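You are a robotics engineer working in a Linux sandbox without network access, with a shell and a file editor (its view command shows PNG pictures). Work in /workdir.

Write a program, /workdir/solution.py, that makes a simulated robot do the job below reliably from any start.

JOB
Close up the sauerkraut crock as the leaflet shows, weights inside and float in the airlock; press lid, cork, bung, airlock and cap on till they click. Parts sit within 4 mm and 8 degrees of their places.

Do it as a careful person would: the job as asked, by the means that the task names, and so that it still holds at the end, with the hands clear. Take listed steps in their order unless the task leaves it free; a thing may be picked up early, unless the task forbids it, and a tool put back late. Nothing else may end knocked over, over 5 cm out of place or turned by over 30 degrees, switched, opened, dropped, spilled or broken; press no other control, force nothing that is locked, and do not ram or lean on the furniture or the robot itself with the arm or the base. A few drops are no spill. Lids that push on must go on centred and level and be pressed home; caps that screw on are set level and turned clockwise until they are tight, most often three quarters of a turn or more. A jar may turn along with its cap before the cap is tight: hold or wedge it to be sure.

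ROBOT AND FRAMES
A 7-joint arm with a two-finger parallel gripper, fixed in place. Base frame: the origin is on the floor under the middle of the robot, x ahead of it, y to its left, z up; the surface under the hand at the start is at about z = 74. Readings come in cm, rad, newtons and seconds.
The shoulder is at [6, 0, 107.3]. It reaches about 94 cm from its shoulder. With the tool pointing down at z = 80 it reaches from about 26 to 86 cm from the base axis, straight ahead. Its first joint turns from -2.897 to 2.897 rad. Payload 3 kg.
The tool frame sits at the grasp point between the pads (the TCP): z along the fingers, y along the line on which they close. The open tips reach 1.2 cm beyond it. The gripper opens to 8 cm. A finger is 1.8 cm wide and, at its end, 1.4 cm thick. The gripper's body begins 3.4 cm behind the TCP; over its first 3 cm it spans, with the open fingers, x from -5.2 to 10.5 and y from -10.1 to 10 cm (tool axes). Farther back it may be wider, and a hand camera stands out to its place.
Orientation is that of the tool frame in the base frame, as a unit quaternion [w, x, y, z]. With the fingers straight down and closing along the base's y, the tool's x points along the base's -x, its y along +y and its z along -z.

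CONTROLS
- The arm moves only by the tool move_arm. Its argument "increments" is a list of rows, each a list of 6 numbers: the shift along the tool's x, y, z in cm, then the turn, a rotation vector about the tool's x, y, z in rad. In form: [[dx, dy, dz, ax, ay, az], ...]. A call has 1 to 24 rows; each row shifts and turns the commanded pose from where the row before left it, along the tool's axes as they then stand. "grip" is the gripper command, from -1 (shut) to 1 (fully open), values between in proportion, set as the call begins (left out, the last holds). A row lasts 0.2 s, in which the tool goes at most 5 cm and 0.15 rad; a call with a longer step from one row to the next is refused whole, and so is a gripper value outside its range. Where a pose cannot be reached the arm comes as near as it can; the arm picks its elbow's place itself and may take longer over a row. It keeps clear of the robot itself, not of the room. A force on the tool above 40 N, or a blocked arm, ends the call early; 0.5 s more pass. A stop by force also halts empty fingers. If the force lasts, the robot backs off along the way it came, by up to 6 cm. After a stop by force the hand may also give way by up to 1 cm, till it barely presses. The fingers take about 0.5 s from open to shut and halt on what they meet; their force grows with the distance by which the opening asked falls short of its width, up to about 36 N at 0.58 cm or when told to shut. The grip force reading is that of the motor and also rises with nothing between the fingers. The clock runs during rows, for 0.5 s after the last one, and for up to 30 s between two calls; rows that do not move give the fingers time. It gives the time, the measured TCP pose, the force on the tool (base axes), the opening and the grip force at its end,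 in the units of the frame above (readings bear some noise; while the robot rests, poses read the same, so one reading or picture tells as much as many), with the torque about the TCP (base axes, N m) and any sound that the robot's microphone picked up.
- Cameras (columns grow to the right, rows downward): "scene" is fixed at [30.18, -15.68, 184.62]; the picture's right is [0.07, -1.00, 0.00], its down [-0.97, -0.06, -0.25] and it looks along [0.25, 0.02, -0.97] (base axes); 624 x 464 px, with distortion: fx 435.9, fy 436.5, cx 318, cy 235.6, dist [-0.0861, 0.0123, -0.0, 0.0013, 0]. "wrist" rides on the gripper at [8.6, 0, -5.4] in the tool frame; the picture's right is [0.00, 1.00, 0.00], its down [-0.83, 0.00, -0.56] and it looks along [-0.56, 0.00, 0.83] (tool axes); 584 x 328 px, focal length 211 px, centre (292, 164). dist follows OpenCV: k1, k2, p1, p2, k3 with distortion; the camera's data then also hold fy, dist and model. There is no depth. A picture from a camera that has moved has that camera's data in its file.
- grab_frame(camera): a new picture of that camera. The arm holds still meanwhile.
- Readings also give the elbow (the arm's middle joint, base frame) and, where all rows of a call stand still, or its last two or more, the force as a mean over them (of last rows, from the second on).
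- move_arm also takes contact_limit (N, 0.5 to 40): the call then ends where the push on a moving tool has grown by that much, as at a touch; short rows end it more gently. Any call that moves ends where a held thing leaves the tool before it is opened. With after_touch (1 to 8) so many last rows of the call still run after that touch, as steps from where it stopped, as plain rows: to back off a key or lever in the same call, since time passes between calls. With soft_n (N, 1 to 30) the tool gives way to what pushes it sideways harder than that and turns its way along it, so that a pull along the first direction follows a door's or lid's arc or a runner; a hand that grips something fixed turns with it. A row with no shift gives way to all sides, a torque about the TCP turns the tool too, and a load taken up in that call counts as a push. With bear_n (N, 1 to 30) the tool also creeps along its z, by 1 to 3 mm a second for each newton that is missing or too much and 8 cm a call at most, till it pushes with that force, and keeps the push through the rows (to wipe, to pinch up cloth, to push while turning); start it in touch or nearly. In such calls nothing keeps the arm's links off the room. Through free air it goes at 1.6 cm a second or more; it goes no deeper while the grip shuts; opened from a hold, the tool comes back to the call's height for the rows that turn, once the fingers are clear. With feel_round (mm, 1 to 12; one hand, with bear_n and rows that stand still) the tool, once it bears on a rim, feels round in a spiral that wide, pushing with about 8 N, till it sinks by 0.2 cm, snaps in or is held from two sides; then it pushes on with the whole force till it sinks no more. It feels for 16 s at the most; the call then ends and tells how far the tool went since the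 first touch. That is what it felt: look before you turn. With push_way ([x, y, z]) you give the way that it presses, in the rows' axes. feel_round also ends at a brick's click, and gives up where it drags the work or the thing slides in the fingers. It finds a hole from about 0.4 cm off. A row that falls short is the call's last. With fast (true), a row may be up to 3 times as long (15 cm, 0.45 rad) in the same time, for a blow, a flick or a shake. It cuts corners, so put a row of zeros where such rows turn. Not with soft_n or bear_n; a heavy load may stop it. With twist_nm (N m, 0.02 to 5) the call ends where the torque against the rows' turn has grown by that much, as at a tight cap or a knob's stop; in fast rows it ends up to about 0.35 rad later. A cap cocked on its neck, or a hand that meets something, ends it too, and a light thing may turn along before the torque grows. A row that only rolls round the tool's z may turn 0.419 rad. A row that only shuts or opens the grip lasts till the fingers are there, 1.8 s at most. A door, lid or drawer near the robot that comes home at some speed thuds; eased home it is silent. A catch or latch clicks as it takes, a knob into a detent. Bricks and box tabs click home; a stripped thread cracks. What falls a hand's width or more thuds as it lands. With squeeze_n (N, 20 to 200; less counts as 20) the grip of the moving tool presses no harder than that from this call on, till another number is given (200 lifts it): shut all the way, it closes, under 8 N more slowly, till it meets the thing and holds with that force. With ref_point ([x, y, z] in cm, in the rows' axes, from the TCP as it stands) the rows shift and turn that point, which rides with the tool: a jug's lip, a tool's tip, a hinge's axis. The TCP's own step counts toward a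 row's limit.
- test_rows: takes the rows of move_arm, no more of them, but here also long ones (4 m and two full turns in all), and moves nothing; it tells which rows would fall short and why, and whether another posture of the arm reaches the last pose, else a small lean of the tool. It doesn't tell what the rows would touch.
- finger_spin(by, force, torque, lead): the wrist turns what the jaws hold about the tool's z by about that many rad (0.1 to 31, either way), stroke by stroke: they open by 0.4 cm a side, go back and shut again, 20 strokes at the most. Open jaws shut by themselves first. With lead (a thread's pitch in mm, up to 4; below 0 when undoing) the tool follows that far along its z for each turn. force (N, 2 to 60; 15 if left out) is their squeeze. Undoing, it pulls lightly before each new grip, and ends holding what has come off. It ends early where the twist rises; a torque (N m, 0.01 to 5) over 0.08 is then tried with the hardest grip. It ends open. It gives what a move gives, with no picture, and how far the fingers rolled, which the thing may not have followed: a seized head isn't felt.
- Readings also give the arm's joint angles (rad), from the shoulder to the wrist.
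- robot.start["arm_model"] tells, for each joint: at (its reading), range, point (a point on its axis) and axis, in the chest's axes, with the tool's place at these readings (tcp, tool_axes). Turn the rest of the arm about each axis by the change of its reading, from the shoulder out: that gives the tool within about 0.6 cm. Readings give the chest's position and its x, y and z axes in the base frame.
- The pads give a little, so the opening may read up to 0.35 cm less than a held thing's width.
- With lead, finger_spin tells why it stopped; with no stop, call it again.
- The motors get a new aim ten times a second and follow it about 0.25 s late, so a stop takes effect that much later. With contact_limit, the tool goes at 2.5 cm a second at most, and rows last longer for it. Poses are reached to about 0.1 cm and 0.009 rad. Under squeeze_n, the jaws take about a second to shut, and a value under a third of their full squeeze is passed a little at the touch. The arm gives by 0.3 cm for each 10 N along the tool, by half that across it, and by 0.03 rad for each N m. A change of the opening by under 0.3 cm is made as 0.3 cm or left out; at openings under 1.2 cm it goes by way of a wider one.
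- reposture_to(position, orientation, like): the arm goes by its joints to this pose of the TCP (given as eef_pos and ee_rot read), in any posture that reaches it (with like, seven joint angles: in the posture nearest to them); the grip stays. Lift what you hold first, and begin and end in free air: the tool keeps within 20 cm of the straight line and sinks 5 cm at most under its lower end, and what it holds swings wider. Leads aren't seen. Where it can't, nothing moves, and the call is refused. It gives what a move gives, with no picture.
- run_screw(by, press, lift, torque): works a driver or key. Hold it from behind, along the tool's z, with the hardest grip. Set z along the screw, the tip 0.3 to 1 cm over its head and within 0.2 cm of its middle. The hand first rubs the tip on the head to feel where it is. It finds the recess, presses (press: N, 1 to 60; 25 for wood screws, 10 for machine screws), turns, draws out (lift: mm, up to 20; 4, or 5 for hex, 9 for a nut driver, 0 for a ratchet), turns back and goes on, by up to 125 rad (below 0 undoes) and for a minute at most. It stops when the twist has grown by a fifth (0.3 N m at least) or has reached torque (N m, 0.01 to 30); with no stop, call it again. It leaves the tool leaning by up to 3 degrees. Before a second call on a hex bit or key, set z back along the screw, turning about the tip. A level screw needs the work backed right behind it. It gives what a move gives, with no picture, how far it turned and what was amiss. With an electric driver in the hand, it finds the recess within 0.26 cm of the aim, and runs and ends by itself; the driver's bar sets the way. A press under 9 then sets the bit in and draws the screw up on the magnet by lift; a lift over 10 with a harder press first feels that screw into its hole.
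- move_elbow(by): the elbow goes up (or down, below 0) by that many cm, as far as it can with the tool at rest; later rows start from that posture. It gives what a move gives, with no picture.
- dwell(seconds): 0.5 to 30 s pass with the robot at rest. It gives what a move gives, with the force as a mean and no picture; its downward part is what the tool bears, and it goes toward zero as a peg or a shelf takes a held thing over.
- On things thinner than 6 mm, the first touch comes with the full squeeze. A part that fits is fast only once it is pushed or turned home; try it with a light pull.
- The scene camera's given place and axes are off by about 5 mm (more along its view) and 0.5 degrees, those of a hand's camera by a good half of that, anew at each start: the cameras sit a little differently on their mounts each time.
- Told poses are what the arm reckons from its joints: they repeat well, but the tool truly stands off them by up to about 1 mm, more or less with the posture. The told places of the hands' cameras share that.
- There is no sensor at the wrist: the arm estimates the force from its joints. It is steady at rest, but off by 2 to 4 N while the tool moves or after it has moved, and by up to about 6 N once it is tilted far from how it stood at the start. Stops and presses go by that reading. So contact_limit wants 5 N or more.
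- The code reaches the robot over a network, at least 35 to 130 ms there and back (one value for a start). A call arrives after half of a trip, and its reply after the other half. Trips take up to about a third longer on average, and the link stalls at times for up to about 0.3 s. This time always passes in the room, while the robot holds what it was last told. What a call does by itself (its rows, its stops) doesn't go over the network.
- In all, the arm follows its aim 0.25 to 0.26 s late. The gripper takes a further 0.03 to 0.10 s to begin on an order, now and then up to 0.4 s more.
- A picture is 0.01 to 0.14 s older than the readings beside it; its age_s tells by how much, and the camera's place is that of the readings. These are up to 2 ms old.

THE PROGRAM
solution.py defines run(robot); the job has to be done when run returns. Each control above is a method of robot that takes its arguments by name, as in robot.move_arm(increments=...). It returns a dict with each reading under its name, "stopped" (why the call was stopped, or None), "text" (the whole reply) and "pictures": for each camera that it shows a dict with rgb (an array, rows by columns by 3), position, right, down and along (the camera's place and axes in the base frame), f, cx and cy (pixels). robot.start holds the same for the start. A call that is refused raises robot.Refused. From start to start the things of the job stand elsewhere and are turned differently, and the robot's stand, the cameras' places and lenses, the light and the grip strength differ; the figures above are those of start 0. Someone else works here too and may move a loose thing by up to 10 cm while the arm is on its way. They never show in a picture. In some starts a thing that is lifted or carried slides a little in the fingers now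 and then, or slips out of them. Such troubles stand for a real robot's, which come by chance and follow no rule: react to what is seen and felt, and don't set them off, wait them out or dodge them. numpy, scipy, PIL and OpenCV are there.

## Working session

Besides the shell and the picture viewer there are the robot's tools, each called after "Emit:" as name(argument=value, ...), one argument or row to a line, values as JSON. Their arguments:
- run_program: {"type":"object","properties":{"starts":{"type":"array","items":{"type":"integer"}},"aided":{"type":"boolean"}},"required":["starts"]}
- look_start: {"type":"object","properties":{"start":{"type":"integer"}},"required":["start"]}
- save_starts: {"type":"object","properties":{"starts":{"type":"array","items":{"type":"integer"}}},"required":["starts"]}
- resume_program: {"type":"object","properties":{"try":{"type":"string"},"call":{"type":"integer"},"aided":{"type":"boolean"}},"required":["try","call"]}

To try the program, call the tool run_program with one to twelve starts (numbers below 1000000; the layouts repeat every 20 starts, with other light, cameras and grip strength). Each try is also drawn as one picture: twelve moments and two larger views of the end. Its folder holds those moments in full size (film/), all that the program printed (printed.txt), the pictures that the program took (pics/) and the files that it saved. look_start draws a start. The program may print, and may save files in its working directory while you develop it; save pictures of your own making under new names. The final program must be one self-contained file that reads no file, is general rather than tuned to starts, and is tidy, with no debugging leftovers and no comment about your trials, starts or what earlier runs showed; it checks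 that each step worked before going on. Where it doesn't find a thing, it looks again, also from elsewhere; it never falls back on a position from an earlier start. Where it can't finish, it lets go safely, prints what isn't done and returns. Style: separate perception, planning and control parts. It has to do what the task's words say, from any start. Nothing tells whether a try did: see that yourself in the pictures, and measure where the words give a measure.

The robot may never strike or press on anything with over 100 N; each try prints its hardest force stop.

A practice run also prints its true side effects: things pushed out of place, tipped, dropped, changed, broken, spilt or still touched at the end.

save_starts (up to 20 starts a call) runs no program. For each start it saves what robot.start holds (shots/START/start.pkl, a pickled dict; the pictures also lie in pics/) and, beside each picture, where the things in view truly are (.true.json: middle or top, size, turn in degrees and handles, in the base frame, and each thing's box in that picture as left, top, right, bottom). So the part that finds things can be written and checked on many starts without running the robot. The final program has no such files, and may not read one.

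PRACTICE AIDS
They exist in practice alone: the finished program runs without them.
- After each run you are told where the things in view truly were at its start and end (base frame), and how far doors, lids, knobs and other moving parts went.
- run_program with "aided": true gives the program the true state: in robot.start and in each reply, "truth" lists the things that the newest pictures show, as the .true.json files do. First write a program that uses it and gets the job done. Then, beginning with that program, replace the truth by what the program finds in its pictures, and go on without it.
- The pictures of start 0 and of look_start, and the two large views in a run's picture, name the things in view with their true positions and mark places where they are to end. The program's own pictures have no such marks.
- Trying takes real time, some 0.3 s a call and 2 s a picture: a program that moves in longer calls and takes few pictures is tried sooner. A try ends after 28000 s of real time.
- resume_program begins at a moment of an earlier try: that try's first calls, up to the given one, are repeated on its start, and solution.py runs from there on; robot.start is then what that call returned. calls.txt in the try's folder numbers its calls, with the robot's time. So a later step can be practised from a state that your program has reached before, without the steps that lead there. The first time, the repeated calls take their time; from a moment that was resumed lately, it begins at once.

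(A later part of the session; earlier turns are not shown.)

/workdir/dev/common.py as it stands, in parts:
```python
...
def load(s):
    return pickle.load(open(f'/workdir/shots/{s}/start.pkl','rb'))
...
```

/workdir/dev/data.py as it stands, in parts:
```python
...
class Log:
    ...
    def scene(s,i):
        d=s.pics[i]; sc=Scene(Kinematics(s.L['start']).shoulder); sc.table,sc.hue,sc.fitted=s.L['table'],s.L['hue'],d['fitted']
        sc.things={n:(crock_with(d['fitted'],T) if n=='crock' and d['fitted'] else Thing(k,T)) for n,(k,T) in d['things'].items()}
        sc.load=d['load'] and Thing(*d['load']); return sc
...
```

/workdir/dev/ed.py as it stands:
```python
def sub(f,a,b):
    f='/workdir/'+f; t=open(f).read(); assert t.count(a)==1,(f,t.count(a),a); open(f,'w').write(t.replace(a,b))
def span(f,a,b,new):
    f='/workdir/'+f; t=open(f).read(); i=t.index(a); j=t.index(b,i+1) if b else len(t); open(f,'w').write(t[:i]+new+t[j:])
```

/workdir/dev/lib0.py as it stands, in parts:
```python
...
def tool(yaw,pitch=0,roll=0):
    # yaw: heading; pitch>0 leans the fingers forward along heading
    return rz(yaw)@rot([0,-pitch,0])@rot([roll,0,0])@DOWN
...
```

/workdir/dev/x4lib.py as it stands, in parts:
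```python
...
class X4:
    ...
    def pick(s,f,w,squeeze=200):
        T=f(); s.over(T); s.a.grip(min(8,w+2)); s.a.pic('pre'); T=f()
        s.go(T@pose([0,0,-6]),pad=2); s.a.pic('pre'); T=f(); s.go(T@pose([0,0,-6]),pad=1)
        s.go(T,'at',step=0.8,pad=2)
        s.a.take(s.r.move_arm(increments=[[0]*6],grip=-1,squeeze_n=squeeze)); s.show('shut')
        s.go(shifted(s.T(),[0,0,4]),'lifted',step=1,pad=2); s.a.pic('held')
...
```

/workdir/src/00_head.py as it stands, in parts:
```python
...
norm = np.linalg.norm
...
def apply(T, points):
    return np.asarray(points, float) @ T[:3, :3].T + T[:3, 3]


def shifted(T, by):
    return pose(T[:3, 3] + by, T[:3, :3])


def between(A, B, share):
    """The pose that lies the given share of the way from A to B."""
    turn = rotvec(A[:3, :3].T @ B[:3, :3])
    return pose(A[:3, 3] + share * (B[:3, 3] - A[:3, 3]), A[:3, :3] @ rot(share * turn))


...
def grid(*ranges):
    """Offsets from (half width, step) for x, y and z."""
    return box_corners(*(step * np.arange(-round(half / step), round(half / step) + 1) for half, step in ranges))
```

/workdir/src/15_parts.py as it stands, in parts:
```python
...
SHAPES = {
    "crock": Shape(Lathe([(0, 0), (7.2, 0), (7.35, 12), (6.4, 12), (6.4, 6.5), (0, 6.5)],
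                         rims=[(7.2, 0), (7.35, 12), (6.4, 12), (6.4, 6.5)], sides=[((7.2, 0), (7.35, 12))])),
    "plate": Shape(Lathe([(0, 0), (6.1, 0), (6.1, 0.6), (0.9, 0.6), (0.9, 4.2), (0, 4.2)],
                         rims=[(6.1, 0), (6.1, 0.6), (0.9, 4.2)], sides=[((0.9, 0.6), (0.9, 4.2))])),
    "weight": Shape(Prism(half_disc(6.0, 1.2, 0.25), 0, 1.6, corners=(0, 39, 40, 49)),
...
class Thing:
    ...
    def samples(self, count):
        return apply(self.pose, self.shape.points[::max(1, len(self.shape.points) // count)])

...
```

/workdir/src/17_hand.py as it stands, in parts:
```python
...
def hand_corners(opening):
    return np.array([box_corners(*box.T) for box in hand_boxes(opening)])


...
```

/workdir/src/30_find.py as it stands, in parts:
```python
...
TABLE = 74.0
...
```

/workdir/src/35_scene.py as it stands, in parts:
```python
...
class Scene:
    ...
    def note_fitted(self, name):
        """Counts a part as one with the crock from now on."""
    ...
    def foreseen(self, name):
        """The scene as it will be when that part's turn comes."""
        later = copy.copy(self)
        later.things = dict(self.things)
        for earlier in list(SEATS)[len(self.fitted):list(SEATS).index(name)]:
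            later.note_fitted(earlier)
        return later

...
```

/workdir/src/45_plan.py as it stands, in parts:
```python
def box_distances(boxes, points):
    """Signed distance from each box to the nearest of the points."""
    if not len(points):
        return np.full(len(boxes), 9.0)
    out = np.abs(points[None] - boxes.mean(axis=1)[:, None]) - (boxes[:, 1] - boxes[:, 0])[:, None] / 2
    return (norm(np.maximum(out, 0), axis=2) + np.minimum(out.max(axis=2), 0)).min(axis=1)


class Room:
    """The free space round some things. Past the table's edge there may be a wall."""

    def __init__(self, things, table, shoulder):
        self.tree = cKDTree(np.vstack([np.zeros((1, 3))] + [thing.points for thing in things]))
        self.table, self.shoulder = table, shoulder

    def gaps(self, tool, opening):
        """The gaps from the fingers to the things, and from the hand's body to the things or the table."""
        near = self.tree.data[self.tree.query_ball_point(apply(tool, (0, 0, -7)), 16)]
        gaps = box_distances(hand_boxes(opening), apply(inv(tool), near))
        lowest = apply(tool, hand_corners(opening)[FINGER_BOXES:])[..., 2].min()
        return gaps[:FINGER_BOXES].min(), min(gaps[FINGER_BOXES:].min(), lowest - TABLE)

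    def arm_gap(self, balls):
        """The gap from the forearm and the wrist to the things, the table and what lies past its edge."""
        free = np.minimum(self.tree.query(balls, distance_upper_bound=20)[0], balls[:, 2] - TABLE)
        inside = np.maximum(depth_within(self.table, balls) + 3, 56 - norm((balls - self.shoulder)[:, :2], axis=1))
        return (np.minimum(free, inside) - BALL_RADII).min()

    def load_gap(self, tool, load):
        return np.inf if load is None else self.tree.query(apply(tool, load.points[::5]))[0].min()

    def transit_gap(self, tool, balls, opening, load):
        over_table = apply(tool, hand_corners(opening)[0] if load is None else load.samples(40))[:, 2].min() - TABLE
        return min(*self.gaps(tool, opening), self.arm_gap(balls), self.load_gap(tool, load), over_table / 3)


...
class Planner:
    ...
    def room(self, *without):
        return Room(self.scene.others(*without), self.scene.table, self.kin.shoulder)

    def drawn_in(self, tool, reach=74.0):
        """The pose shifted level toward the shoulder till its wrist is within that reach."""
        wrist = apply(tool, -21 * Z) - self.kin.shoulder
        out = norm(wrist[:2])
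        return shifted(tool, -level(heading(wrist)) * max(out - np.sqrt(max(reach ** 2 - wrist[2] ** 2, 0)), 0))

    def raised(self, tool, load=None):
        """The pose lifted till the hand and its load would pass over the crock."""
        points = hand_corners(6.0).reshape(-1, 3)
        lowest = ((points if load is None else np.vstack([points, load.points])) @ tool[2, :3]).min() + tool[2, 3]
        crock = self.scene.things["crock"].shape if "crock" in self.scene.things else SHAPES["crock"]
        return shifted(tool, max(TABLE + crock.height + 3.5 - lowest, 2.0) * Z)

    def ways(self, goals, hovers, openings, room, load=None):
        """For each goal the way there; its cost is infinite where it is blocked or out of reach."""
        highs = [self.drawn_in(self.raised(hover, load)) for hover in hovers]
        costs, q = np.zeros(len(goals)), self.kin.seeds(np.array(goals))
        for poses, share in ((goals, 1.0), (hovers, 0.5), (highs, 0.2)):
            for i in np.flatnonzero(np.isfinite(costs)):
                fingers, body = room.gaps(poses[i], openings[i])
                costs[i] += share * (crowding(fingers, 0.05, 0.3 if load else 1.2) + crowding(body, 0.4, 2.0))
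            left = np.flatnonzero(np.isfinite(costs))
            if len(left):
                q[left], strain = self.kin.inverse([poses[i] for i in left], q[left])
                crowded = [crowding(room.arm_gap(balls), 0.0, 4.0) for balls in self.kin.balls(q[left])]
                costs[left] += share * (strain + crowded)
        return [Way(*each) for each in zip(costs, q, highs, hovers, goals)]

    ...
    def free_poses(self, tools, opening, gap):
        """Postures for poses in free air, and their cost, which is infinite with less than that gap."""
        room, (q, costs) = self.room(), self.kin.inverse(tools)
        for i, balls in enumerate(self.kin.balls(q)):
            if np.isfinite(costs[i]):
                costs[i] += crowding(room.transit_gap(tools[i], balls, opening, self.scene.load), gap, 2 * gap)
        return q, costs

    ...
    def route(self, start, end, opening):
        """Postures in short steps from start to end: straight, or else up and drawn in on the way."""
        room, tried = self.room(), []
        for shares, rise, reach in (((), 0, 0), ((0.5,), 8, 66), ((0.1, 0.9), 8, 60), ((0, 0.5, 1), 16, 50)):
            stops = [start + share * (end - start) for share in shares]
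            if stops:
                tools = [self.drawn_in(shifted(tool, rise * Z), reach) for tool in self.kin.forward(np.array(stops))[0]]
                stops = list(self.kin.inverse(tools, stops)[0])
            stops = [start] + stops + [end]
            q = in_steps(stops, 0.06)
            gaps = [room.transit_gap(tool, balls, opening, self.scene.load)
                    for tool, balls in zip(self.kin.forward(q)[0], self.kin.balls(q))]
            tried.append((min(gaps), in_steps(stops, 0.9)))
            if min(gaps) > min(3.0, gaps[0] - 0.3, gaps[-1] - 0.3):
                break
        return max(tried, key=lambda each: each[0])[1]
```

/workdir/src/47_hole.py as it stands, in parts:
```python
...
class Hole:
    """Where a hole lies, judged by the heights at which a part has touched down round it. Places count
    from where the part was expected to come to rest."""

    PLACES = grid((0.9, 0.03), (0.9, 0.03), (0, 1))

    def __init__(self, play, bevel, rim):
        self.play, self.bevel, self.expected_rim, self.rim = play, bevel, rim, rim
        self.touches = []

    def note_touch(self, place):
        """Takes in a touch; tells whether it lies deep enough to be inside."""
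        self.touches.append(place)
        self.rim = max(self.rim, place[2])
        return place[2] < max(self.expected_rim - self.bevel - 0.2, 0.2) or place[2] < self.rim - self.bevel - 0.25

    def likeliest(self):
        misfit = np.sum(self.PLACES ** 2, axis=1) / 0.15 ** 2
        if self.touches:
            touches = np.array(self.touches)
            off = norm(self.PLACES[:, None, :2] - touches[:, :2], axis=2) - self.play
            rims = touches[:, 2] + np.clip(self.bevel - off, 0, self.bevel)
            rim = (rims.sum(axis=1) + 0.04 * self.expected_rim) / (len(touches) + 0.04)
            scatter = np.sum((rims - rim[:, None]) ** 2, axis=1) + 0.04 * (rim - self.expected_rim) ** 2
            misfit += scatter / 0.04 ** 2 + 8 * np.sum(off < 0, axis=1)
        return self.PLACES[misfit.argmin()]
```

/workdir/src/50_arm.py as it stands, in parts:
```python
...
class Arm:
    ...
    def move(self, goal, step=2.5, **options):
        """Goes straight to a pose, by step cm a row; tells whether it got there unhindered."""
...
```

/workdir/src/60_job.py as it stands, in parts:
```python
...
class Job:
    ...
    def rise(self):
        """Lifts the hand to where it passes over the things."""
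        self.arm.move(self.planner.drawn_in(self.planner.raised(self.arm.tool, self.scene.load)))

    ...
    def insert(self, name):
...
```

```bash
cd /workdir; cat src/60_job.py; cat dev/tail.py dev/build.py dev/chk.py dev/tr
```

```text
# ======================================================================================
# The job
# ======================================================================================

ATTEMPTS = 10
TOUCHES = 12
PRESS_FORCE = 30

# Camera stations round the shoulder: distance, azimuth in degrees, height over the table, pitch.
FIRST_ROUND = ([(46, azimuth, 39, -0.45) for azimuth in (40, 62, 84)]
               + [(63, azimuth, 39, -0.2) for azimuth in range(88, -50, -19)]
               + [(46, azimuth, 39, -0.45) for azimuth in (-38, -12, 14)])
SECOND_ROUND = ([(36, azimuth, 34, -0.55) for azimuth in range(-45, 100, 24)]
                + [(54, azimuth, 30, -0.45) for azimuth in range(92, -55, -18)]
                + [(70, azimuth, 36, -0.1) for azimuth in range(-40, 95, 15)])


class Job:
    """The leaflet's steps, each checked before the next begins."""

    def __init__(self, robot):
        self.arm, self.kin = Arm(robot), Kinematics(robot.start)
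        self.scene = Scene(self.kin.shoulder)
        self.planner = Planner(self.kin, self.arm.camera, self.scene)
        self.scene.things["scene camera"] = Thing("camera", pose(robot.start["pictures"]["scene"]["position"]))
        rgb = robot.start["pictures"]["wrist"]["rgb"]
        self.first_view = View(self.arm.camera, self.arm.tool, self.arm.opening, rgb)
        self.part = self.taken = None

    # ---- getting about and looking

    def go_to(self, posture):
        for q in self.planner.route(self.arm.posture, posture, self.arm.opening):
            if not self.arm.swing(self.kin.forward(q[None])[0][0], q):
                raise Setback("the arm met something on its way")

    def rise(self):
        """Lifts the hand to where it passes over the things."""
        self.arm.move(self.planner.drawn_in(self.planner.raised(self.arm.tool, self.scene.load)))

    def tour(self, stations, views):
        """Adds a view from each station that lies safely over the table as far as it is known."""
        for out, azimuth, height, pitch in stations:
            posture = self.planner.station(out, azimuth * DEG, height, pitch, self.arm.opening)
            if posture is not None:
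                self.go_to(posture)
                views.append(self.arm.look())
                self.scene.map_table(views)
        return views

    def survey(self):
        """Calibrates the camera, and finds the table and the things on it."""
        self.scene.map_table([self.first_view])
        self.arm.open(1.5)
        views = self.tour(FIRST_ROUND, [self.first_view])
        calibrate(self.arm.camera, views)
        self.scene.search(SEARCH_ORDER, views)
        missing = [name for name in SEARCH_ORDER if name not in self.scene.things]
        if missing:
            self.scene.search(missing, self.tour(SECOND_ROUND, views))

    def views_of(self, name, thing, distances):
        """Looks at a thing from one side after another, and yields the views so far."""
        views = []
        for distance in distances:
            postures = (self.planner.viewpoint(name, thing, distance + farther, self.arm.opening, self.arm.posture,
                                               [view.eye for view in views]) for farther in (0, 8, 16))
            posture = next((each for each in postures if each is not None), None)
            if posture is not None:
                self.go_to(posture)
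                views.append(self.arm.look())
                yield views

    def watch_crock(self):
        for views in self.views_of("crock", self.scene.things["crock"], (20, 30, 34, 38)):
            if self.scene.locate("crock", views[-1:]) or (len(views) > 1 and self.scene.trace_crock(views[-1:])):
                return
        raise Setback("the crock is not to be seen")

    def seek(self, name, last_seen):
        """Finds a part again: round where it was last seen, then all over the table."""
        self.scene.things.pop(name, None)
        views = []
        for views in self.views_of(name, last_seen, (32, 32, 32) if last_seen else ()):
            self.scene.search([name], views, last_seen.middle)
            if name in self.scene.things:
                return
        for stations in (FIRST_ROUND, SECOND_ROUND):
            self.rise()
            self.scene.search([name], self.tour(stations, views))
            if name in self.scene.things:
                return
        raise Impasse(f"the {name} is nowhere to be seen")

    def watch(self, name):
        """A close view that bears out a part's pose, and those of the things round it."""
        doubted = []
        for _ in range(5):
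            if name not in self.scene.things:
                self.seek(name, None)
            thing = self.scene.things[name]
            for views in self.views_of(name, thing, (24, 20)):
                if self.scene.locate(name, views[-1:]):
                    self.check_neighbours(name, views[-1])
                    return views[-1]
            if any(norm(thing.middle - earlier.middle) < 2 for earlier in doubted):
                self.scene.mirages.append(thing)
            doubted.append(thing)
            self.seek(name, thing)
        raise Setback("it is not where it seemed to be")

    def check_neighbours(self, name, view):
        """Follows the things beside a part that are no longer where they were."""
        for other, thing in list(self.scene.things.items()):
            near = norm((thing.middle - self.scene.things[name].middle)[:2]) < 28
            if (other in SEARCH_ORDER and other != name and near
                    and view.share_shown(thing, self.scene.others(other)) > 0.8
                    and support(thing, [view], self.scene.others(other)) < 0.5 * FAIR_SUPPORT[thing.kind]):
                if other == "crock":
                    self.scene.trace_crock([view])
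                elif not self.scene.locate(other, [view]):
                    self.scene.search([other], [view], thing.middle)

    # ---- taking parts

    def take(self, name, pick, view):
        """Grasps and lifts a part that the view has shown."""
        arm, scene, planned = self.arm, self.scene, self.scene.things[name]
        arm.open(pick.grasp.opening)
        self.go_to(pick.way.posture)
        if not arm.move(pick.way.hover, 1.5):
            raise Setback("the hand met something over it")
        close = arm.look()
        if close.share_shown(planned, scene.others(name)) > 0.3 and not scene.locate(name, [view, close], 0.5):
            raise Setback("it has moved")
        correction = scene.things[name].pose @ inv(planned.pose)
        if angle_between(scene.things[name].pose[:3, 2], planned.pose[:3, 2]) > 0.3:
            raise Setback("it lies the other way round")
        goal = correction @ pick.way.goal
        arm.move(between(goal, correction @ pick.way.hover, 0.12), 0.5, contact_limit=8)
        arm.move(goal, 0.15, contact_limit=8)
        if apart(arm.tool, goal)[0] > 0.6:
            arm.move(correction @ pick.way.hover, 1.0)
            raise Setback("the fingers could not get to it")
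        arm.grasp(gently=name in SMALL)
        if not -0.7 < arm.opening - pick.grasp.width < (0.5 if pick.grasp.style else 2.5):
            arm.open(pick.grasp.opening)
            arm.move(correction @ pick.way.hover, 1.0)
            raise Setback("the fingers missed it")
        held = inv(arm.tool) @ goal @ pick.grasp.held
        scene.load = Thing(kind_of(name), shifted(held, (pick.grasp.held[1, 3] - held[1, 3]) * Y))
        self.taken = scene.things.pop(name)
        arm.shift(1.5 * Z, 0.4)
        arm.move(shifted(pick.way.hover, max(arm.tool[2, 3] - pick.way.hover[2, 3], 0) * Z), 1.0)
        self.rise()

    def let_go(self, name, opening):
        """Opens the jaws and draws them up and off the part."""
        self.scene.things[name], self.scene.load = self.scene.load.moved(self.arm.tool), None
        self.arm.open(opening)
        self.arm.shift(3 * Z, 0.8)
        self.rise()

    def lay_down(self, name, way, opening):
        self.go_to(way.posture)
        self.arm.move(way.hover, 1.5)
        self.arm.touch_down(2.3)
        self.let_go(name, opening)
        self.scene.things[name] = self.scene.things[name].at_rest(TABLE)

    def park(self, name, picks, view):
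        """Moves a part to a free spot within easy reach."""
        plan = self.planner.parking(name, picks)
        if plan is None:
            raise Setback("the hand can't get at it")
        pick, way = plan
        self.take(name, pick, view)
        self.lay_down(name, way, pick.grasp.opening)

    def fetch(self, name):
        """Takes a part in a grip in which it can be fitted, by way of a better spot if need be."""
        for parked in range(3):
            view = self.watch(name)
            picks = self.planner.picks(name, self.scene.things[name], self.arm.posture)
            direct = self.planner.direct_pick(name, picks)
            if direct and (parked or direct.cost < picks[0].cost + 5):
                return self.take(name, direct, view)
            self.park(name, picks, view)
        raise Setback("it can't be gripped as it has to be fitted")

    # ---- fitting parts

    def line_up(self, name):
        """Brings the part in the hand to just over its rim; tells how it is turned on its seat."""
        arm, scene = self.arm, self.scene
        for _ in range(3):
            scene.follow_load(arm.look())
            way, spin = self.planner.fitting(name, scene.load, arm.opening, arm.posture)
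            if not np.isfinite(way.cost):
                raise Setback("the hand can't bring it to its place in this grip")
            sight = Sight(arm.camera, way.hover, arm.opening)
            blind = len(seen_edges(scene.things["crock"], sight, [scene.load.moved(way.hover)])[0]) < 80
            if blind:
                self.watch_crock()
            self.go_to(way.posture)
            for height in (entry_depth(name) + 2.5, entry_depth(name) + 0.8):
                arm.move(self.hand_over_seat(name, spin, height), 1.0)
                view = arm.look()
                scene.follow_load(view)
                if not blind and not scene.locate("crock", [view], 0.4):
                    self.rise()
                    self.watch_crock()
                    break
            else:
                return spin
        raise Setback("the crock doesn't stay put")

    def hand_over_seat(self, name, spin, height):
        return shifted(self.scene.seat(name, spin), (FALLS.get(name, 0.0) + height) * Z) @ inv(self.scene.load.pose)

    def height_left(self, name):
        """How far the part in the hand still has to go down."""
        foot = self.scene.load.moved(self.arm.tool).pose
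        return foot[2, 3] - self.scene.seat(name)[2, 3] - FALLS.get(name, 0.0)

    def feel_for_hole(self, name, spin):
        """Lowers the part in the hand gently, at one spot after another, till it goes in; tells whether it did."""
        arm, seat = self.arm, self.hand_over_seat(name, spin, 0.0)
        hole = Hole(*FUNNELS[kind_of(name)], entry_depth(name))
        for _ in range(TOUCHES):
            aim = shifted(seat, hole.likeliest())
            arm.move(shifted(aim, (hole.rim + 0.25) * Z), 0.2)
            arm.move(shifted(aim, max(hole.rim - 1.5, 0.0 if name in FALLS else -0.5) * Z), 0.08, contact_limit=6)
            if hole.note_touch(arm.tool[:3, 3] - seat[:3, 3]) or arm.has_clicked:
                return True
            arm.shift((hole.rim + 0.25 - hole.touches[-1][2]) * Z, 0.3)
        return False

    def send_home(self, name):
        """Takes a part that has entered its hole the rest of the way; tells whether it may be let go.
        The cork turns over in the pads when it is pushed, so the fingertips press it afterwards."""
        if name in CLICKS:
            if name != "cork":
                self.arm.grasp()
                self.arm.press(PRESS_FORCE)
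            return True
        self.arm.touch_down(self.height_left(name) + (0.0 if name in FALLS else 0.6))
        return self.height_left(name) < 0.5

    def insert(self, name):
        for _ in range(3):
            if self.feel_for_hole(name, self.line_up(name)) and self.send_home(name):
                return
            self.arm.shift((entry_depth(name) + 1 - self.height_left(name)) * Z, 0.5)
            self.rise()
            self.watch_crock()
        raise Setback("it doesn't go in")

    def thumb_press(self, name):
        """Presses a part that sits loose in its place with the fingertips."""
        opening = {"lid": 2.0, "airlock": 1.6}.get(name, 0.0)
        way = self.planner.thumb_press(name, opening, self.arm.posture)
        if np.isfinite(way.cost):
            self.arm.open(opening)
            self.go_to(way.posture)
            self.arm.move(way.hover, 1.0)
            if self.arm.touch_down(2.5):
                self.arm.press(PRESS_FORCE)
            self.arm.shift(3 * Z, 0.8)
            self.rise()

    def inspect(self, name):
        """Looks at a part that was let go in its place, and finds it again if it isn't there."""
        scene, seen = self.scene, False
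        for views in self.views_of(name, scene.things[name], (18, 22)):
            if name != "lid":
                scene.locate("crock", views)
            seen = scene.locate_on_seat(name, views)
            if seen and scene.is_placed(name, 1.0, 1 + (name in FALLS)):
                return
        if not seen and not self.arm.has_clicked:
            self.seek(name, scene.things[name].at_rest(TABLE))

    def secure(self, name):
        """Whether a part is in its place, and has clicked if it should; presses on it if need be."""
        self.inspect(name)
        if name not in CLICKS:
            return self.scene.is_placed(name, SHIFT_ALLOWED) or (name in FALLS and self.scene.is_placed(name, 0.6, 2))
        for _ in range(2):
            if not self.arm.has_clicked and self.scene.is_placed(name, 1.0, 3):
                self.thumb_press(name)
                self.inspect(name)
        return self.arm.has_clicked

    def fit(self, name):
        """One step of the leaflet."""
        for again in range(3):
            if again or not self.scene.is_placed(name, 1.0):
                self.fetch(name)
                self.insert(name)
                self.let_go(name, self.arm.opening + SLACK)
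                self.scene.things[name] = self.scene.things[name].moved(pose(-FALLS.get(name, 0.0) * Z))
            if self.secure(name):
                self.arm.has_clicked = False
                return self.scene.note_fitted(name)
            print(f"The {name} doesn't sit right.")
        raise Setback("it won't sit in its place")

    def clear_way(self, name):
        view = self.watch(name)
        self.park(name, self.planner.picks(name, self.scene.things[name], self.arm.posture), view)

    # ---- setbacks

    def recover(self, name):
        """Lays down what the hand still holds, or finds what has fallen from it."""
        arm, scene = self.arm, self.scene
        if scene.load and arm.holds:
            self.rise()
            for way, _ in self.planner.lay_downs(name, scene.load, self.taken, arm.opening + SLACK, arm.posture):
                return self.lay_down(name, way, arm.opening + SLACK)
            raise Impasse(f"there is no room to lay the {name} down")
        if scene.load:
            fallen = scene.things[name] = scene.load.moved(arm.tool)
            scene.load = None
            self.rise()
            if norm((fallen.middle - scene.things["crock"].middle)[:2]) < 8:
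                scene.things[name] = Thing(fallen.kind, scene.nearest_seat(name))
                self.inspect(name)
            else:
                self.seek(name, fallen.at_rest(TABLE))
        self.rise()

    def persist(self, step, name):
        """Does a step with a part, anew after each setback; tells whether it was done."""
        self.part = name
        for again in range(ATTEMPTS):
            try:
                if again:
                    self.recover(name)
                step(name)
                return True
            except Setback as setback:
                print(f"The {name}: {setback}.")
        return False

    def give_up(self):
        """Leaves the hand empty and clear of things."""
        with contextlib.suppress(Setback, Impasse):
            self.recover(self.part)
        with contextlib.suppress(Setback):
            if self.scene.load:
                self.arm.touch_down(self.arm.tool[2, 3] - TABLE)
                self.let_go(self.part, self.arm.opening + SLACK)

    def run(self):
        names = list(SEATS)
        try:
            self.survey()
            for index, name in enumerate(names):
                for later in names[index + 1:] if name in CLICKS else ():
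                    if later in self.scene.things and self.planner.gets_harder(later, self.arm.posture):
                        self.persist(self.clear_way, later)
                if not self.persist(self.fit, name):
                    raise Impasse(f"the {name} could not be fitted")
            print("The crock is closed.")
        except (Setback, Impasse) as reason:
            self.give_up()
            print(f"Stopped: {reason}. Not fitted: {', '.join(names[len(self.scene.fitted):])}.")


def run(robot):
    Job(robot).run()


# ---------------- dev tail
import pickle, time, traceback
np.set_printoptions(precision=2, suppress=True, linewidth=200)
_NAMES={'sauerkraut crock':'crock','cabbage plate':'plate','crock weight':'weight','airlock float':'float','crock lid':'lid','cork':'cork','rubber bung':'bung','airlock':'airlock','airlock cap':'cap','airlock stand':'stand','leaflet':'leaflet'}
_T=[]; _P=[]; _S={'depth':0,'n':0,'clock':0,'truth':[], 'job':None}
def _t(*a): _T.append(f"{_S['n']:4d} {_S['clock']:6.1f} "+'  '*_S['depth']+' '.join(str(x) for x in a))
class _Spy:
    def __init__(s,r): s.r=r; s.start=r.start; s.Refused=r.Refused
    def __getattr__(s,name):
        f=getattr(s.r,name)
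        def call(**kw):
            _S['n']+=1
            try: o=f(**kw)
            except s.r.Refused as e: _t('REFUSED',name,e); raise
            if name=='grab_frame':
                _S['truth']=o.get('truth') or []
                return o
            _S['clock']=o['clock']
            extra=[l for l in o['text'].split('\n') if l and not l.startswith(('clock','eef_pos','ee_rot','ft_','gripper_','joint','elbow','chest'))]
            k={a:round(b,2) for a,b in kw.items() if a not in('increments','position','orientation','like','push_way')}
            if name!='dwell': _t('.',name[:4],len(kw.get('increments',[])),k or '','p',np.array(o['eef_pos']),'F',np.round(o['ft_force'],0),'w',o['gripper_width'],'STOP '+str(o['stopped'])[8:52] if o['stopped'] else '',[e[:150] for e in extra if 'picture' not in e and not e.startswith(('stopped','mean force','stops so'))] or '')
            return o
        return call
def _err(th):
    kind=th.kind.split()[-1]
    c=[t for t in _S['truth'] if _NAMES.get(t['name'])==kind]
    mid=apply(th.pose,SHAPES[kind].middle)
    if not c: return f'at {mid}'
    t=min(c,key=lambda t:norm(mid-t['centre']))
    return f"at {mid} err {mid-t['centre']} tilt {np.degrees(angle_between(th.pose[:3,2],Z)):.1f}/{t['tilt']} yaw {np.degrees(heading(th.pose[:3,0])):.0f}/{t['yaw']}"
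def _wrap(cls,name,after=None):
    f=getattr(cls,name)
    def g(self,*a,**k):
        if cls is Job: _t('>',name,*[x for x in a if isinstance(x,str)])
        _S['depth']+=1; t0=time.process_time()
        try: r=f(self,*a,**k)
        except Exception as e: _t('!!',type(e).__name__,e); raise
        finally: _S['depth']-=1
        if after: _t('<',name,*[x for x in a[:1] if isinstance(x,str)],f'({time.process_time()-t0:.0f}s)',after(self,r,*a))
        return r
    setattr(cls,name,g)
def _look(f):
    def g(self):
        got={}; G=self.robot.grab_frame
        class R:
            def __getattr__(s,n): return getattr(robot,n)
            def grab_frame(s,**k): got['o']=G(**k); return got['o']
        robot=self.robot; self.robot=R()
        try: v=f(self)
        finally: self.robot=robot
        sc=_S['job'].scene; v.index=len(_P)
        _P.append(dict(rgb=got['o']['pictures']['wrist']['rgb'],tool=v.tool,w=v.opening,truth=_S['truth'],call=_S['n'],fitted=list(sc.fitted),things={n:(t.kind,t.pose) for n,t in sc.things.items()},load=sc.load and (sc.load.kind,sc.load.pose)))
        _t('pic',v.index)
        return v
    return g
Arm.look=_look(Arm.look)
def _sup(sc,name,views):
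    return f"sup {np.array([support(sc.things[name],[v],sc.in_the_way(name,v.tool)) for v in views])} n {[len(seen_edges(sc.things[name],v,sc.in_the_way(name,v.tool))[0]) for v in views]}"
for _n in [n for n,f in vars(Job).items() if callable(f) and not n.startswith('_') and n not in('go_to','rise','hand_over_seat','height_left','run','persist','views_of')]:
    _wrap(Job,_n,(lambda s,r,*a:f'{r} '+(f'left {s.height_left(a[0]):.2f}' if s.scene.load else '')) if _n in('insert','line_up','secure') else None)
_wrap(Scene,'locate',lambda s,r,name,views,*a:f'{r} {_err(s.things[name])} {_sup(s,name,views)}')
_wrap(Scene,'search',lambda s,r,names,*a:''.join(f'\n                {n} '+(_err(s.things[n]) if n in s.things else 'NONE') for n in names))
_wrap(Scene,'trace_crock',lambda s,r,*a:r)
_wrap(Scene,'follow_load',lambda s,r,view,*a:f'{r} held {s.load.pose[:3,3]} {_err(s.load.moved(view.tool))} sup {support(s.load.moved(view.tool),[view],s.others()):.2f}')
_wrap(Scene,'locate_on_seat',lambda s,r,name,views,*a:f'{r} {_err(s.things[name])} off {s.things[name].pose[:3,3]-s.nearest_seat(name)[:3,3]} {_sup(s,name,views)}')
_wrap(Planner,'picks',lambda s,r,*a:np.array([p.cost for p in r[:3]]))
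_wrap(Planner,'direct_pick',lambda s,r,*a:r and f'{r.cost:.1f} {np.degrees(r.grasp.style).round()}')
_wrap(Hole,'note_touch',lambda s,r,p:f'{p} rim {s.expected_rim:.2f} {r}')
def run(robot):
    job=None
    try:
        job=_S['job']=Job(_Spy(robot)); job.run()
    except Exception: print(traceback.format_exc()[-200:]); _T.append(traceback.format_exc())
    finally:
        open('trace.txt','w').write('\n'.join(_T)+'\n')
        pickle.dump(dict(pics=_P,camera=job and vars(job.arm.camera),table=job and job.scene.table,hue=job and job.scene.hue,start={k:v for k,v in robot.start.items()}),open('log.pkl','wb'))
        print('calls',_S['n'],'pics',len(_P),'clock',_S['clock'])
import glob,sys,re
parts=[open(f).read().strip('\n') for f in sorted(glob.glob('/workdir/src/*.py'))]
text='\n\n\n'.join(parts)+'\n'
text=re.sub(r'\n{4,}','\n\n\n',text)
if 'dev' in sys.argv: text+=open('/workdir/dev/tail.py').read()+''.join(open(a).read() for a in sys.argv[2:])
open('/workdir/solution.py','w').write(text)
compile(text,'solution.py','exec')
print(len(text.splitlines()),'lines; long:',[i+1 for i,l in enumerate(text.split('# ---------------- dev tail')[0].splitlines()) if len(l)>120])
"""Per run: last true offset of each part from its place (mm: lateral/vertical, tilt), snaps, pecks."""
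import sys,glob,pickle,re,os
import numpy as np
N={'cabbage plate':('pl',82.5,0),'crock weight':('w',82.5,3.12),'crock lid':('lid',87.0,0),'cork':('ck',88.4,4.9),'rubber bung':('bg',88.8,0),'airlock':('al',92.5,0),'airlock float':('fl',94.1,0),'airlock cap':('cp',96.3,0)}
for p in sys.argv[1:]:
  for path in sorted(glob.glob(f'/workdir/runs/{p}*'),key=lambda s:(s[:17],int(s.split('start')[-1]))):
    if not os.path.exists(path+'/log.pkl'): continue
    L=pickle.load(open(path+'/log.pkl','rb')); tr=open(path+'/trace.txt').read(); last={}; crock=None
    for d in L['pics']:
        for t in d['truth']:
            if t['name']=='sauerkraut crock': crock=np.array(t['centre'])
        ws=[]
        for t in d['truth']:
            if t['name'] in N and crock is not None:
                k,z,r=N[t['name']]; c=np.array(t['centre']); e=(np.hypot(*(c-crock)[:2])-r,c[2]-z,t['tilt'],t['yaw'])
                if k=='w':
                    if abs(e[1])<1: ws.append(e)
                else: last[k]=e
        if len(ws)==2: last['w1'],last['w2']=ws
    bad=[k for k,e in last.items() if abs(e[0])>.35 or abs(e[1])>.25 or e[2]>4]
    s=' '.join(f'{k}{10*e[0]:.0f}'+(f'/{10*e[1]:.0f}' if abs(e[1])>.05 else '')+(f't{e[2]}' if e[2]>1 else '') for k,e in sorted(last.items()))
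    dy=((last['w1'][3]-last['w2'][3])%360-180) if 'w1' in last else None
    pk={}
    for m in re.finditer(r'> feel_for_hole ([a-z ]+)\n(.*?)(?=> send_home|< insert|> line_up|!!)',tr,re.S): pk.setdefault(m[1].split()[-1][:2],[]).append(m[2].count('note_touch'))
    print(path[14:].replace('_start',' s'),'BAD' if bad else 'ok',bad or '',s,'dyaw',dy,'snaps',tr.count('heard: snap'),'pecks',' '.join(k+','.join(map(str,v)) for k,v in pk.items() if v!=[1]*len(v)),'thumb',tr.count('> thumb_press'),'park',tr.count('> park'))
#!/bin/bash
# tr run [from] [to] [all]
f=$(ls -d /workdir/runs/$1*|head -1)/trace.txt
awk -v a=${2:-0} -v b=${3:-99999} '/^ *[0-9]+ +[0-9.]+ /{on=($1>=a&&$1<=b)} on' $f | sed "s/ \['stops so far[^]]*\]/ /" | uniq | if [ -z "$4" ]; then grep -v ' \. \(repo\|move\).* w [0-9.]* *$\|pic \|> check_n\|< picks\|> watch\|> fetch'; else cat; fi | sed -E 's/^ *([0-9]+) +[0-9.]+ +/\1 /; s/ \([0-9]+s\)//; s/\[ +/[/g; s/  +/ /g; s/STOP in row [0-9]+: the force on the tool changed.*by/TOUCH/; s/ at \[[^]]*\] err/ err/' | cut -c1-170
```

```bash
cd /workdir; ls runs | tail -30; grep -l "slipped" runs/02*/trace.txt; for f in runs/025*/trace.txt runs/024*/trace.txt runs/023*/trace.txt runs/022*/trace.txt; do grep -B3 -m3 '!! Setback it slipped' $f | grep -v '!!' | cut -c1-200 | sed "s|^|$(dirname $f | cut -c6-) |" | tail -2; done; cat dev/ed.py
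```

```text
014_start0
015_start0
016_start0
017_start0
018_start2
018_start3
019_start0
019_start2
019_start3
020_start2
021_start3
021_start5
022_start0
022_start1
022_start2
022_start4
022_start6
022_start7
023_start3
024_start3
025_start0
025_start1
025_start10
025_start11
025_start12
025_start4
025_start6
025_start7
025_start8
025_start9
runs/022_start0/trace.txt
runs/022_start4/trace.txt
runs/025_start11/trace.txt
runs/025_start4/trace.txt
runs/025_start8/trace.txt
runs/025_start9/trace.txt
025_start11  286  457.0       . move 5  p [65.88 51.23 83.01] F [-0. -2.  0.] w 2.33  
025_start11  287  458.4       . move 6  p [63.89 49.24 92.03] F [ 0. -2.  0.] w 2.04 STOP in row 5: the held thing left the tool; the  ['heard: thud']
025_start4   45   68.8       . move 4  p [ 53.65 -17.5   78.61] F [ 0.  0. -2.] w 1.75  
025_start4   46   70.0       . move 5  p [ 53.73 -17.45  81.88] F [ 0. -1. -1.] w 0.0 STOP in row 4: the held thing left the tool; the  
025_start8   73  116.8       . move 4  p [ 48.62 -15.4   78.4 ] F [ 2.  2. -2.] w 1.17  
025_start8   74  118.1       . move 5  p [ 48.74 -15.43  82.43] F [ 2.  1. -1.] w 0.0 STOP in row 5: the held thing left the tool; the  
025_start9   35   57.0       . move 4  p [ 52.94 -29.06  78.72] F [-0. -1.  0.] w 1.77  
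025_start9   36   58.5       . move 5  p [ 52.86 -28.99  82.59] F [ 1. -1. -1.] w 0.0 STOP in row 5: the held thing left the tool; the  
022_start0  281  418.9       . move 5  p [87.46 11.07 81.08] F [-1.  3.  2.] w 3.51  
022_start0  282  420.0       . move 6  p [87.48 11.04 89.28] F [-2.  0.  2.] w 3.2 STOP in row 4: the held thing left the tool; the  
022_start4  199  295.5         . repo 0  p [ 52.46 -26.91  93.76] F [1. 0. 0.] w 1.94  
022_start4  200  298.3         . move 11  p [ 52.6  -26.8   77.55] F [ 0. -1. -0.] w 1.48 STOP in row 11: the held thing left the tool; the 
def sub(f,a,b):
    f='/workdir/'+f; t=open(f).read(); assert t.count(a)==1,(f,t.count(a),a); open(f,'w').write(t.replace(a,b))
def span(f,a,b,new):
    f='/workdir/'+f; t=open(f).read(); i=t.index(a); j=t.index(b,i+1) if b else len(t); open(f,'w').write(t[:i]+new+t[j:])
```

```bash
cd /workdir; cat > /tmp/e.py <<'EOF'
import sys; sys.path.insert(0,'/workdir/dev')
from ed import *
sub('src/35_scene.py','''            later.note_fitted(earlier)
''','''            later.things.pop(earlier, None)
            later.note_fitted(earlier)
''')
sub('src/45_plan.py','''    def raised(self, tool, load=None):
        """The pose lifted till the hand and its load would pass over the crock."""
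        points = hand_corners(6.0).reshape(-1, 3)
        lowest = ((points if load is None else np.vstack([points, load.points])) @ tool[2, :3]).min() + tool[2, 3]
        crock = self.scene.things["crock"].shape if "crock" in self.scene.things else SHAPES["crock"]
        return shifted(tool, max(TABLE + crock.height + 3.5 - lowest, 2.0) * Z)
''','''    def raised(self, tool, load=None):
        """The pose lifted till the hand and its load would pass over the crock."""
        crock = self.scene.things["crock"].shape if "crock" in self.scene.things else SHAPES["crock"]
        return self.drawn_in(shifted(tool, max(crock.height + 3.5 - headroom(tool, load), 2.0) * Z))

    def carrying(self, tool, opening):
        """The pose from which the load is carried off: low, so that it can't fall far, if there is room."""
        low = self.drawn_in(shifted(tool, max(CARRYING_HEIGHT - headroom(tool, self.scene.load), 0) * Z))
        _, costs = self.free_poses([low, between(tool, low, 0.5)], opening, 1.8)
        return low if np.isfinite(costs).all() else self.raised(tool, self.scene.load)
''')
sub('src/45_plan.py','highs = [self.drawn_in(self.raised(hover, load)) for hover in hovers]','highs = [self.raised(hover, load) for hover in hovers]')
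sub('src/45_plan.py','''class Room:''','''def headroom(tool, load):
    """How high over the table the lowest point of the hand or its load is."""
    points = hand_corners(6.0).reshape(-1, 3)
    return apply(tool, points if load is None else np.vstack([points, load.points]))[:, 2].min() - TABLE


class Room:''')
sub('src/45_plan.py','''        over_table = apply(tool, hand_corners(opening)[0] if load is None else load.samples(40))[:, 2].min() - TABLE
        return min(*self.gaps(tool, opening), self.arm_gap(balls), self.load_gap(tool, load), over_table / 3)
''','''        return min(*self.gaps(tool, opening), self.arm_gap(balls), self.load_gap(tool, load), headroom(tool, load) / 2)
''')
sub('src/45_plan.py','''def box_distances(''','''CARRYING_HEIGHT = 7.0


def box_distances(''')
sub('src/45_plan.py','''((), 0, 0), ((0.5,), 8, 66), ((0.1, 0.9), 8, 60), ((0, 0.5, 1), 16, 50)):''','''((), 0, 0), ((0.5,), 8, 66), ((0.1, 0.9), 8, 60), ((0,), 18, 70),
                                    ((0, 0.5, 1), 16, 50)):''')
sub('src/60_job.py','self.arm.move(self.planner.drawn_in(self.planner.raised(self.arm.tool, self.scene.load)))','self.arm.move(self.planner.raised(self.arm.tool, self.scene.load))')
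sub('src/60_job.py','''max(arm.tool[2, 3] - pick.way.hover[2, 3], 0) * Z), 1.0)
        self.rise()
''','''max(arm.tool[2, 3] - pick.way.hover[2, 3], 0) * Z), 1.0)
        arm.move(self.planner.carrying(arm.tool, arm.opening), 1.0)
''')
sub('src/47_hole.py','''    PLACES = grid((0.9, 0.03), (0.9, 0.03), (0, 1))
''','''    PLACES = grid((0.9, 0.03), (0.9, 0.03), (0, 1))
    AIM_ERROR, TOUCH_ERROR, RIM_ERROR = 0.15, 0.04, 0.2
''')
span('src/47_hole.py','        misfit = np.sum(self.PLACES','        return self.PLACES[misfit','''        misfit = np.sum(self.PLACES ** 2, axis=1) / self.AIM_ERROR ** 2
        if self.touches:
            touches, trust = np.array(self.touches), (self.TOUCH_ERROR / self.RIM_ERROR) ** 2
            off = norm(self.PLACES[:, None, :2] - touches[:, :2], axis=2) - self.play
            rims = touches[:, 2] + np.clip(self.bevel - off, 0, self.bevel)
            rim = (rims.sum(axis=1) + trust * self.expected_rim) / (len(touches) + trust)
            scatter = np.sum((rims - rim[:, None]) ** 2, axis=1) + trust * (rim - self.expected_rim) ** 2
            misfit += scatter / self.TOUCH_ERROR ** 2 + 8 * np.sum(off < 0, axis=1)
''')
EOF
python /tmp/e.py; grep -n "raised" dev/*.py | head; python dev/build.py dev
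```

```text
2067 lines; long: []
```

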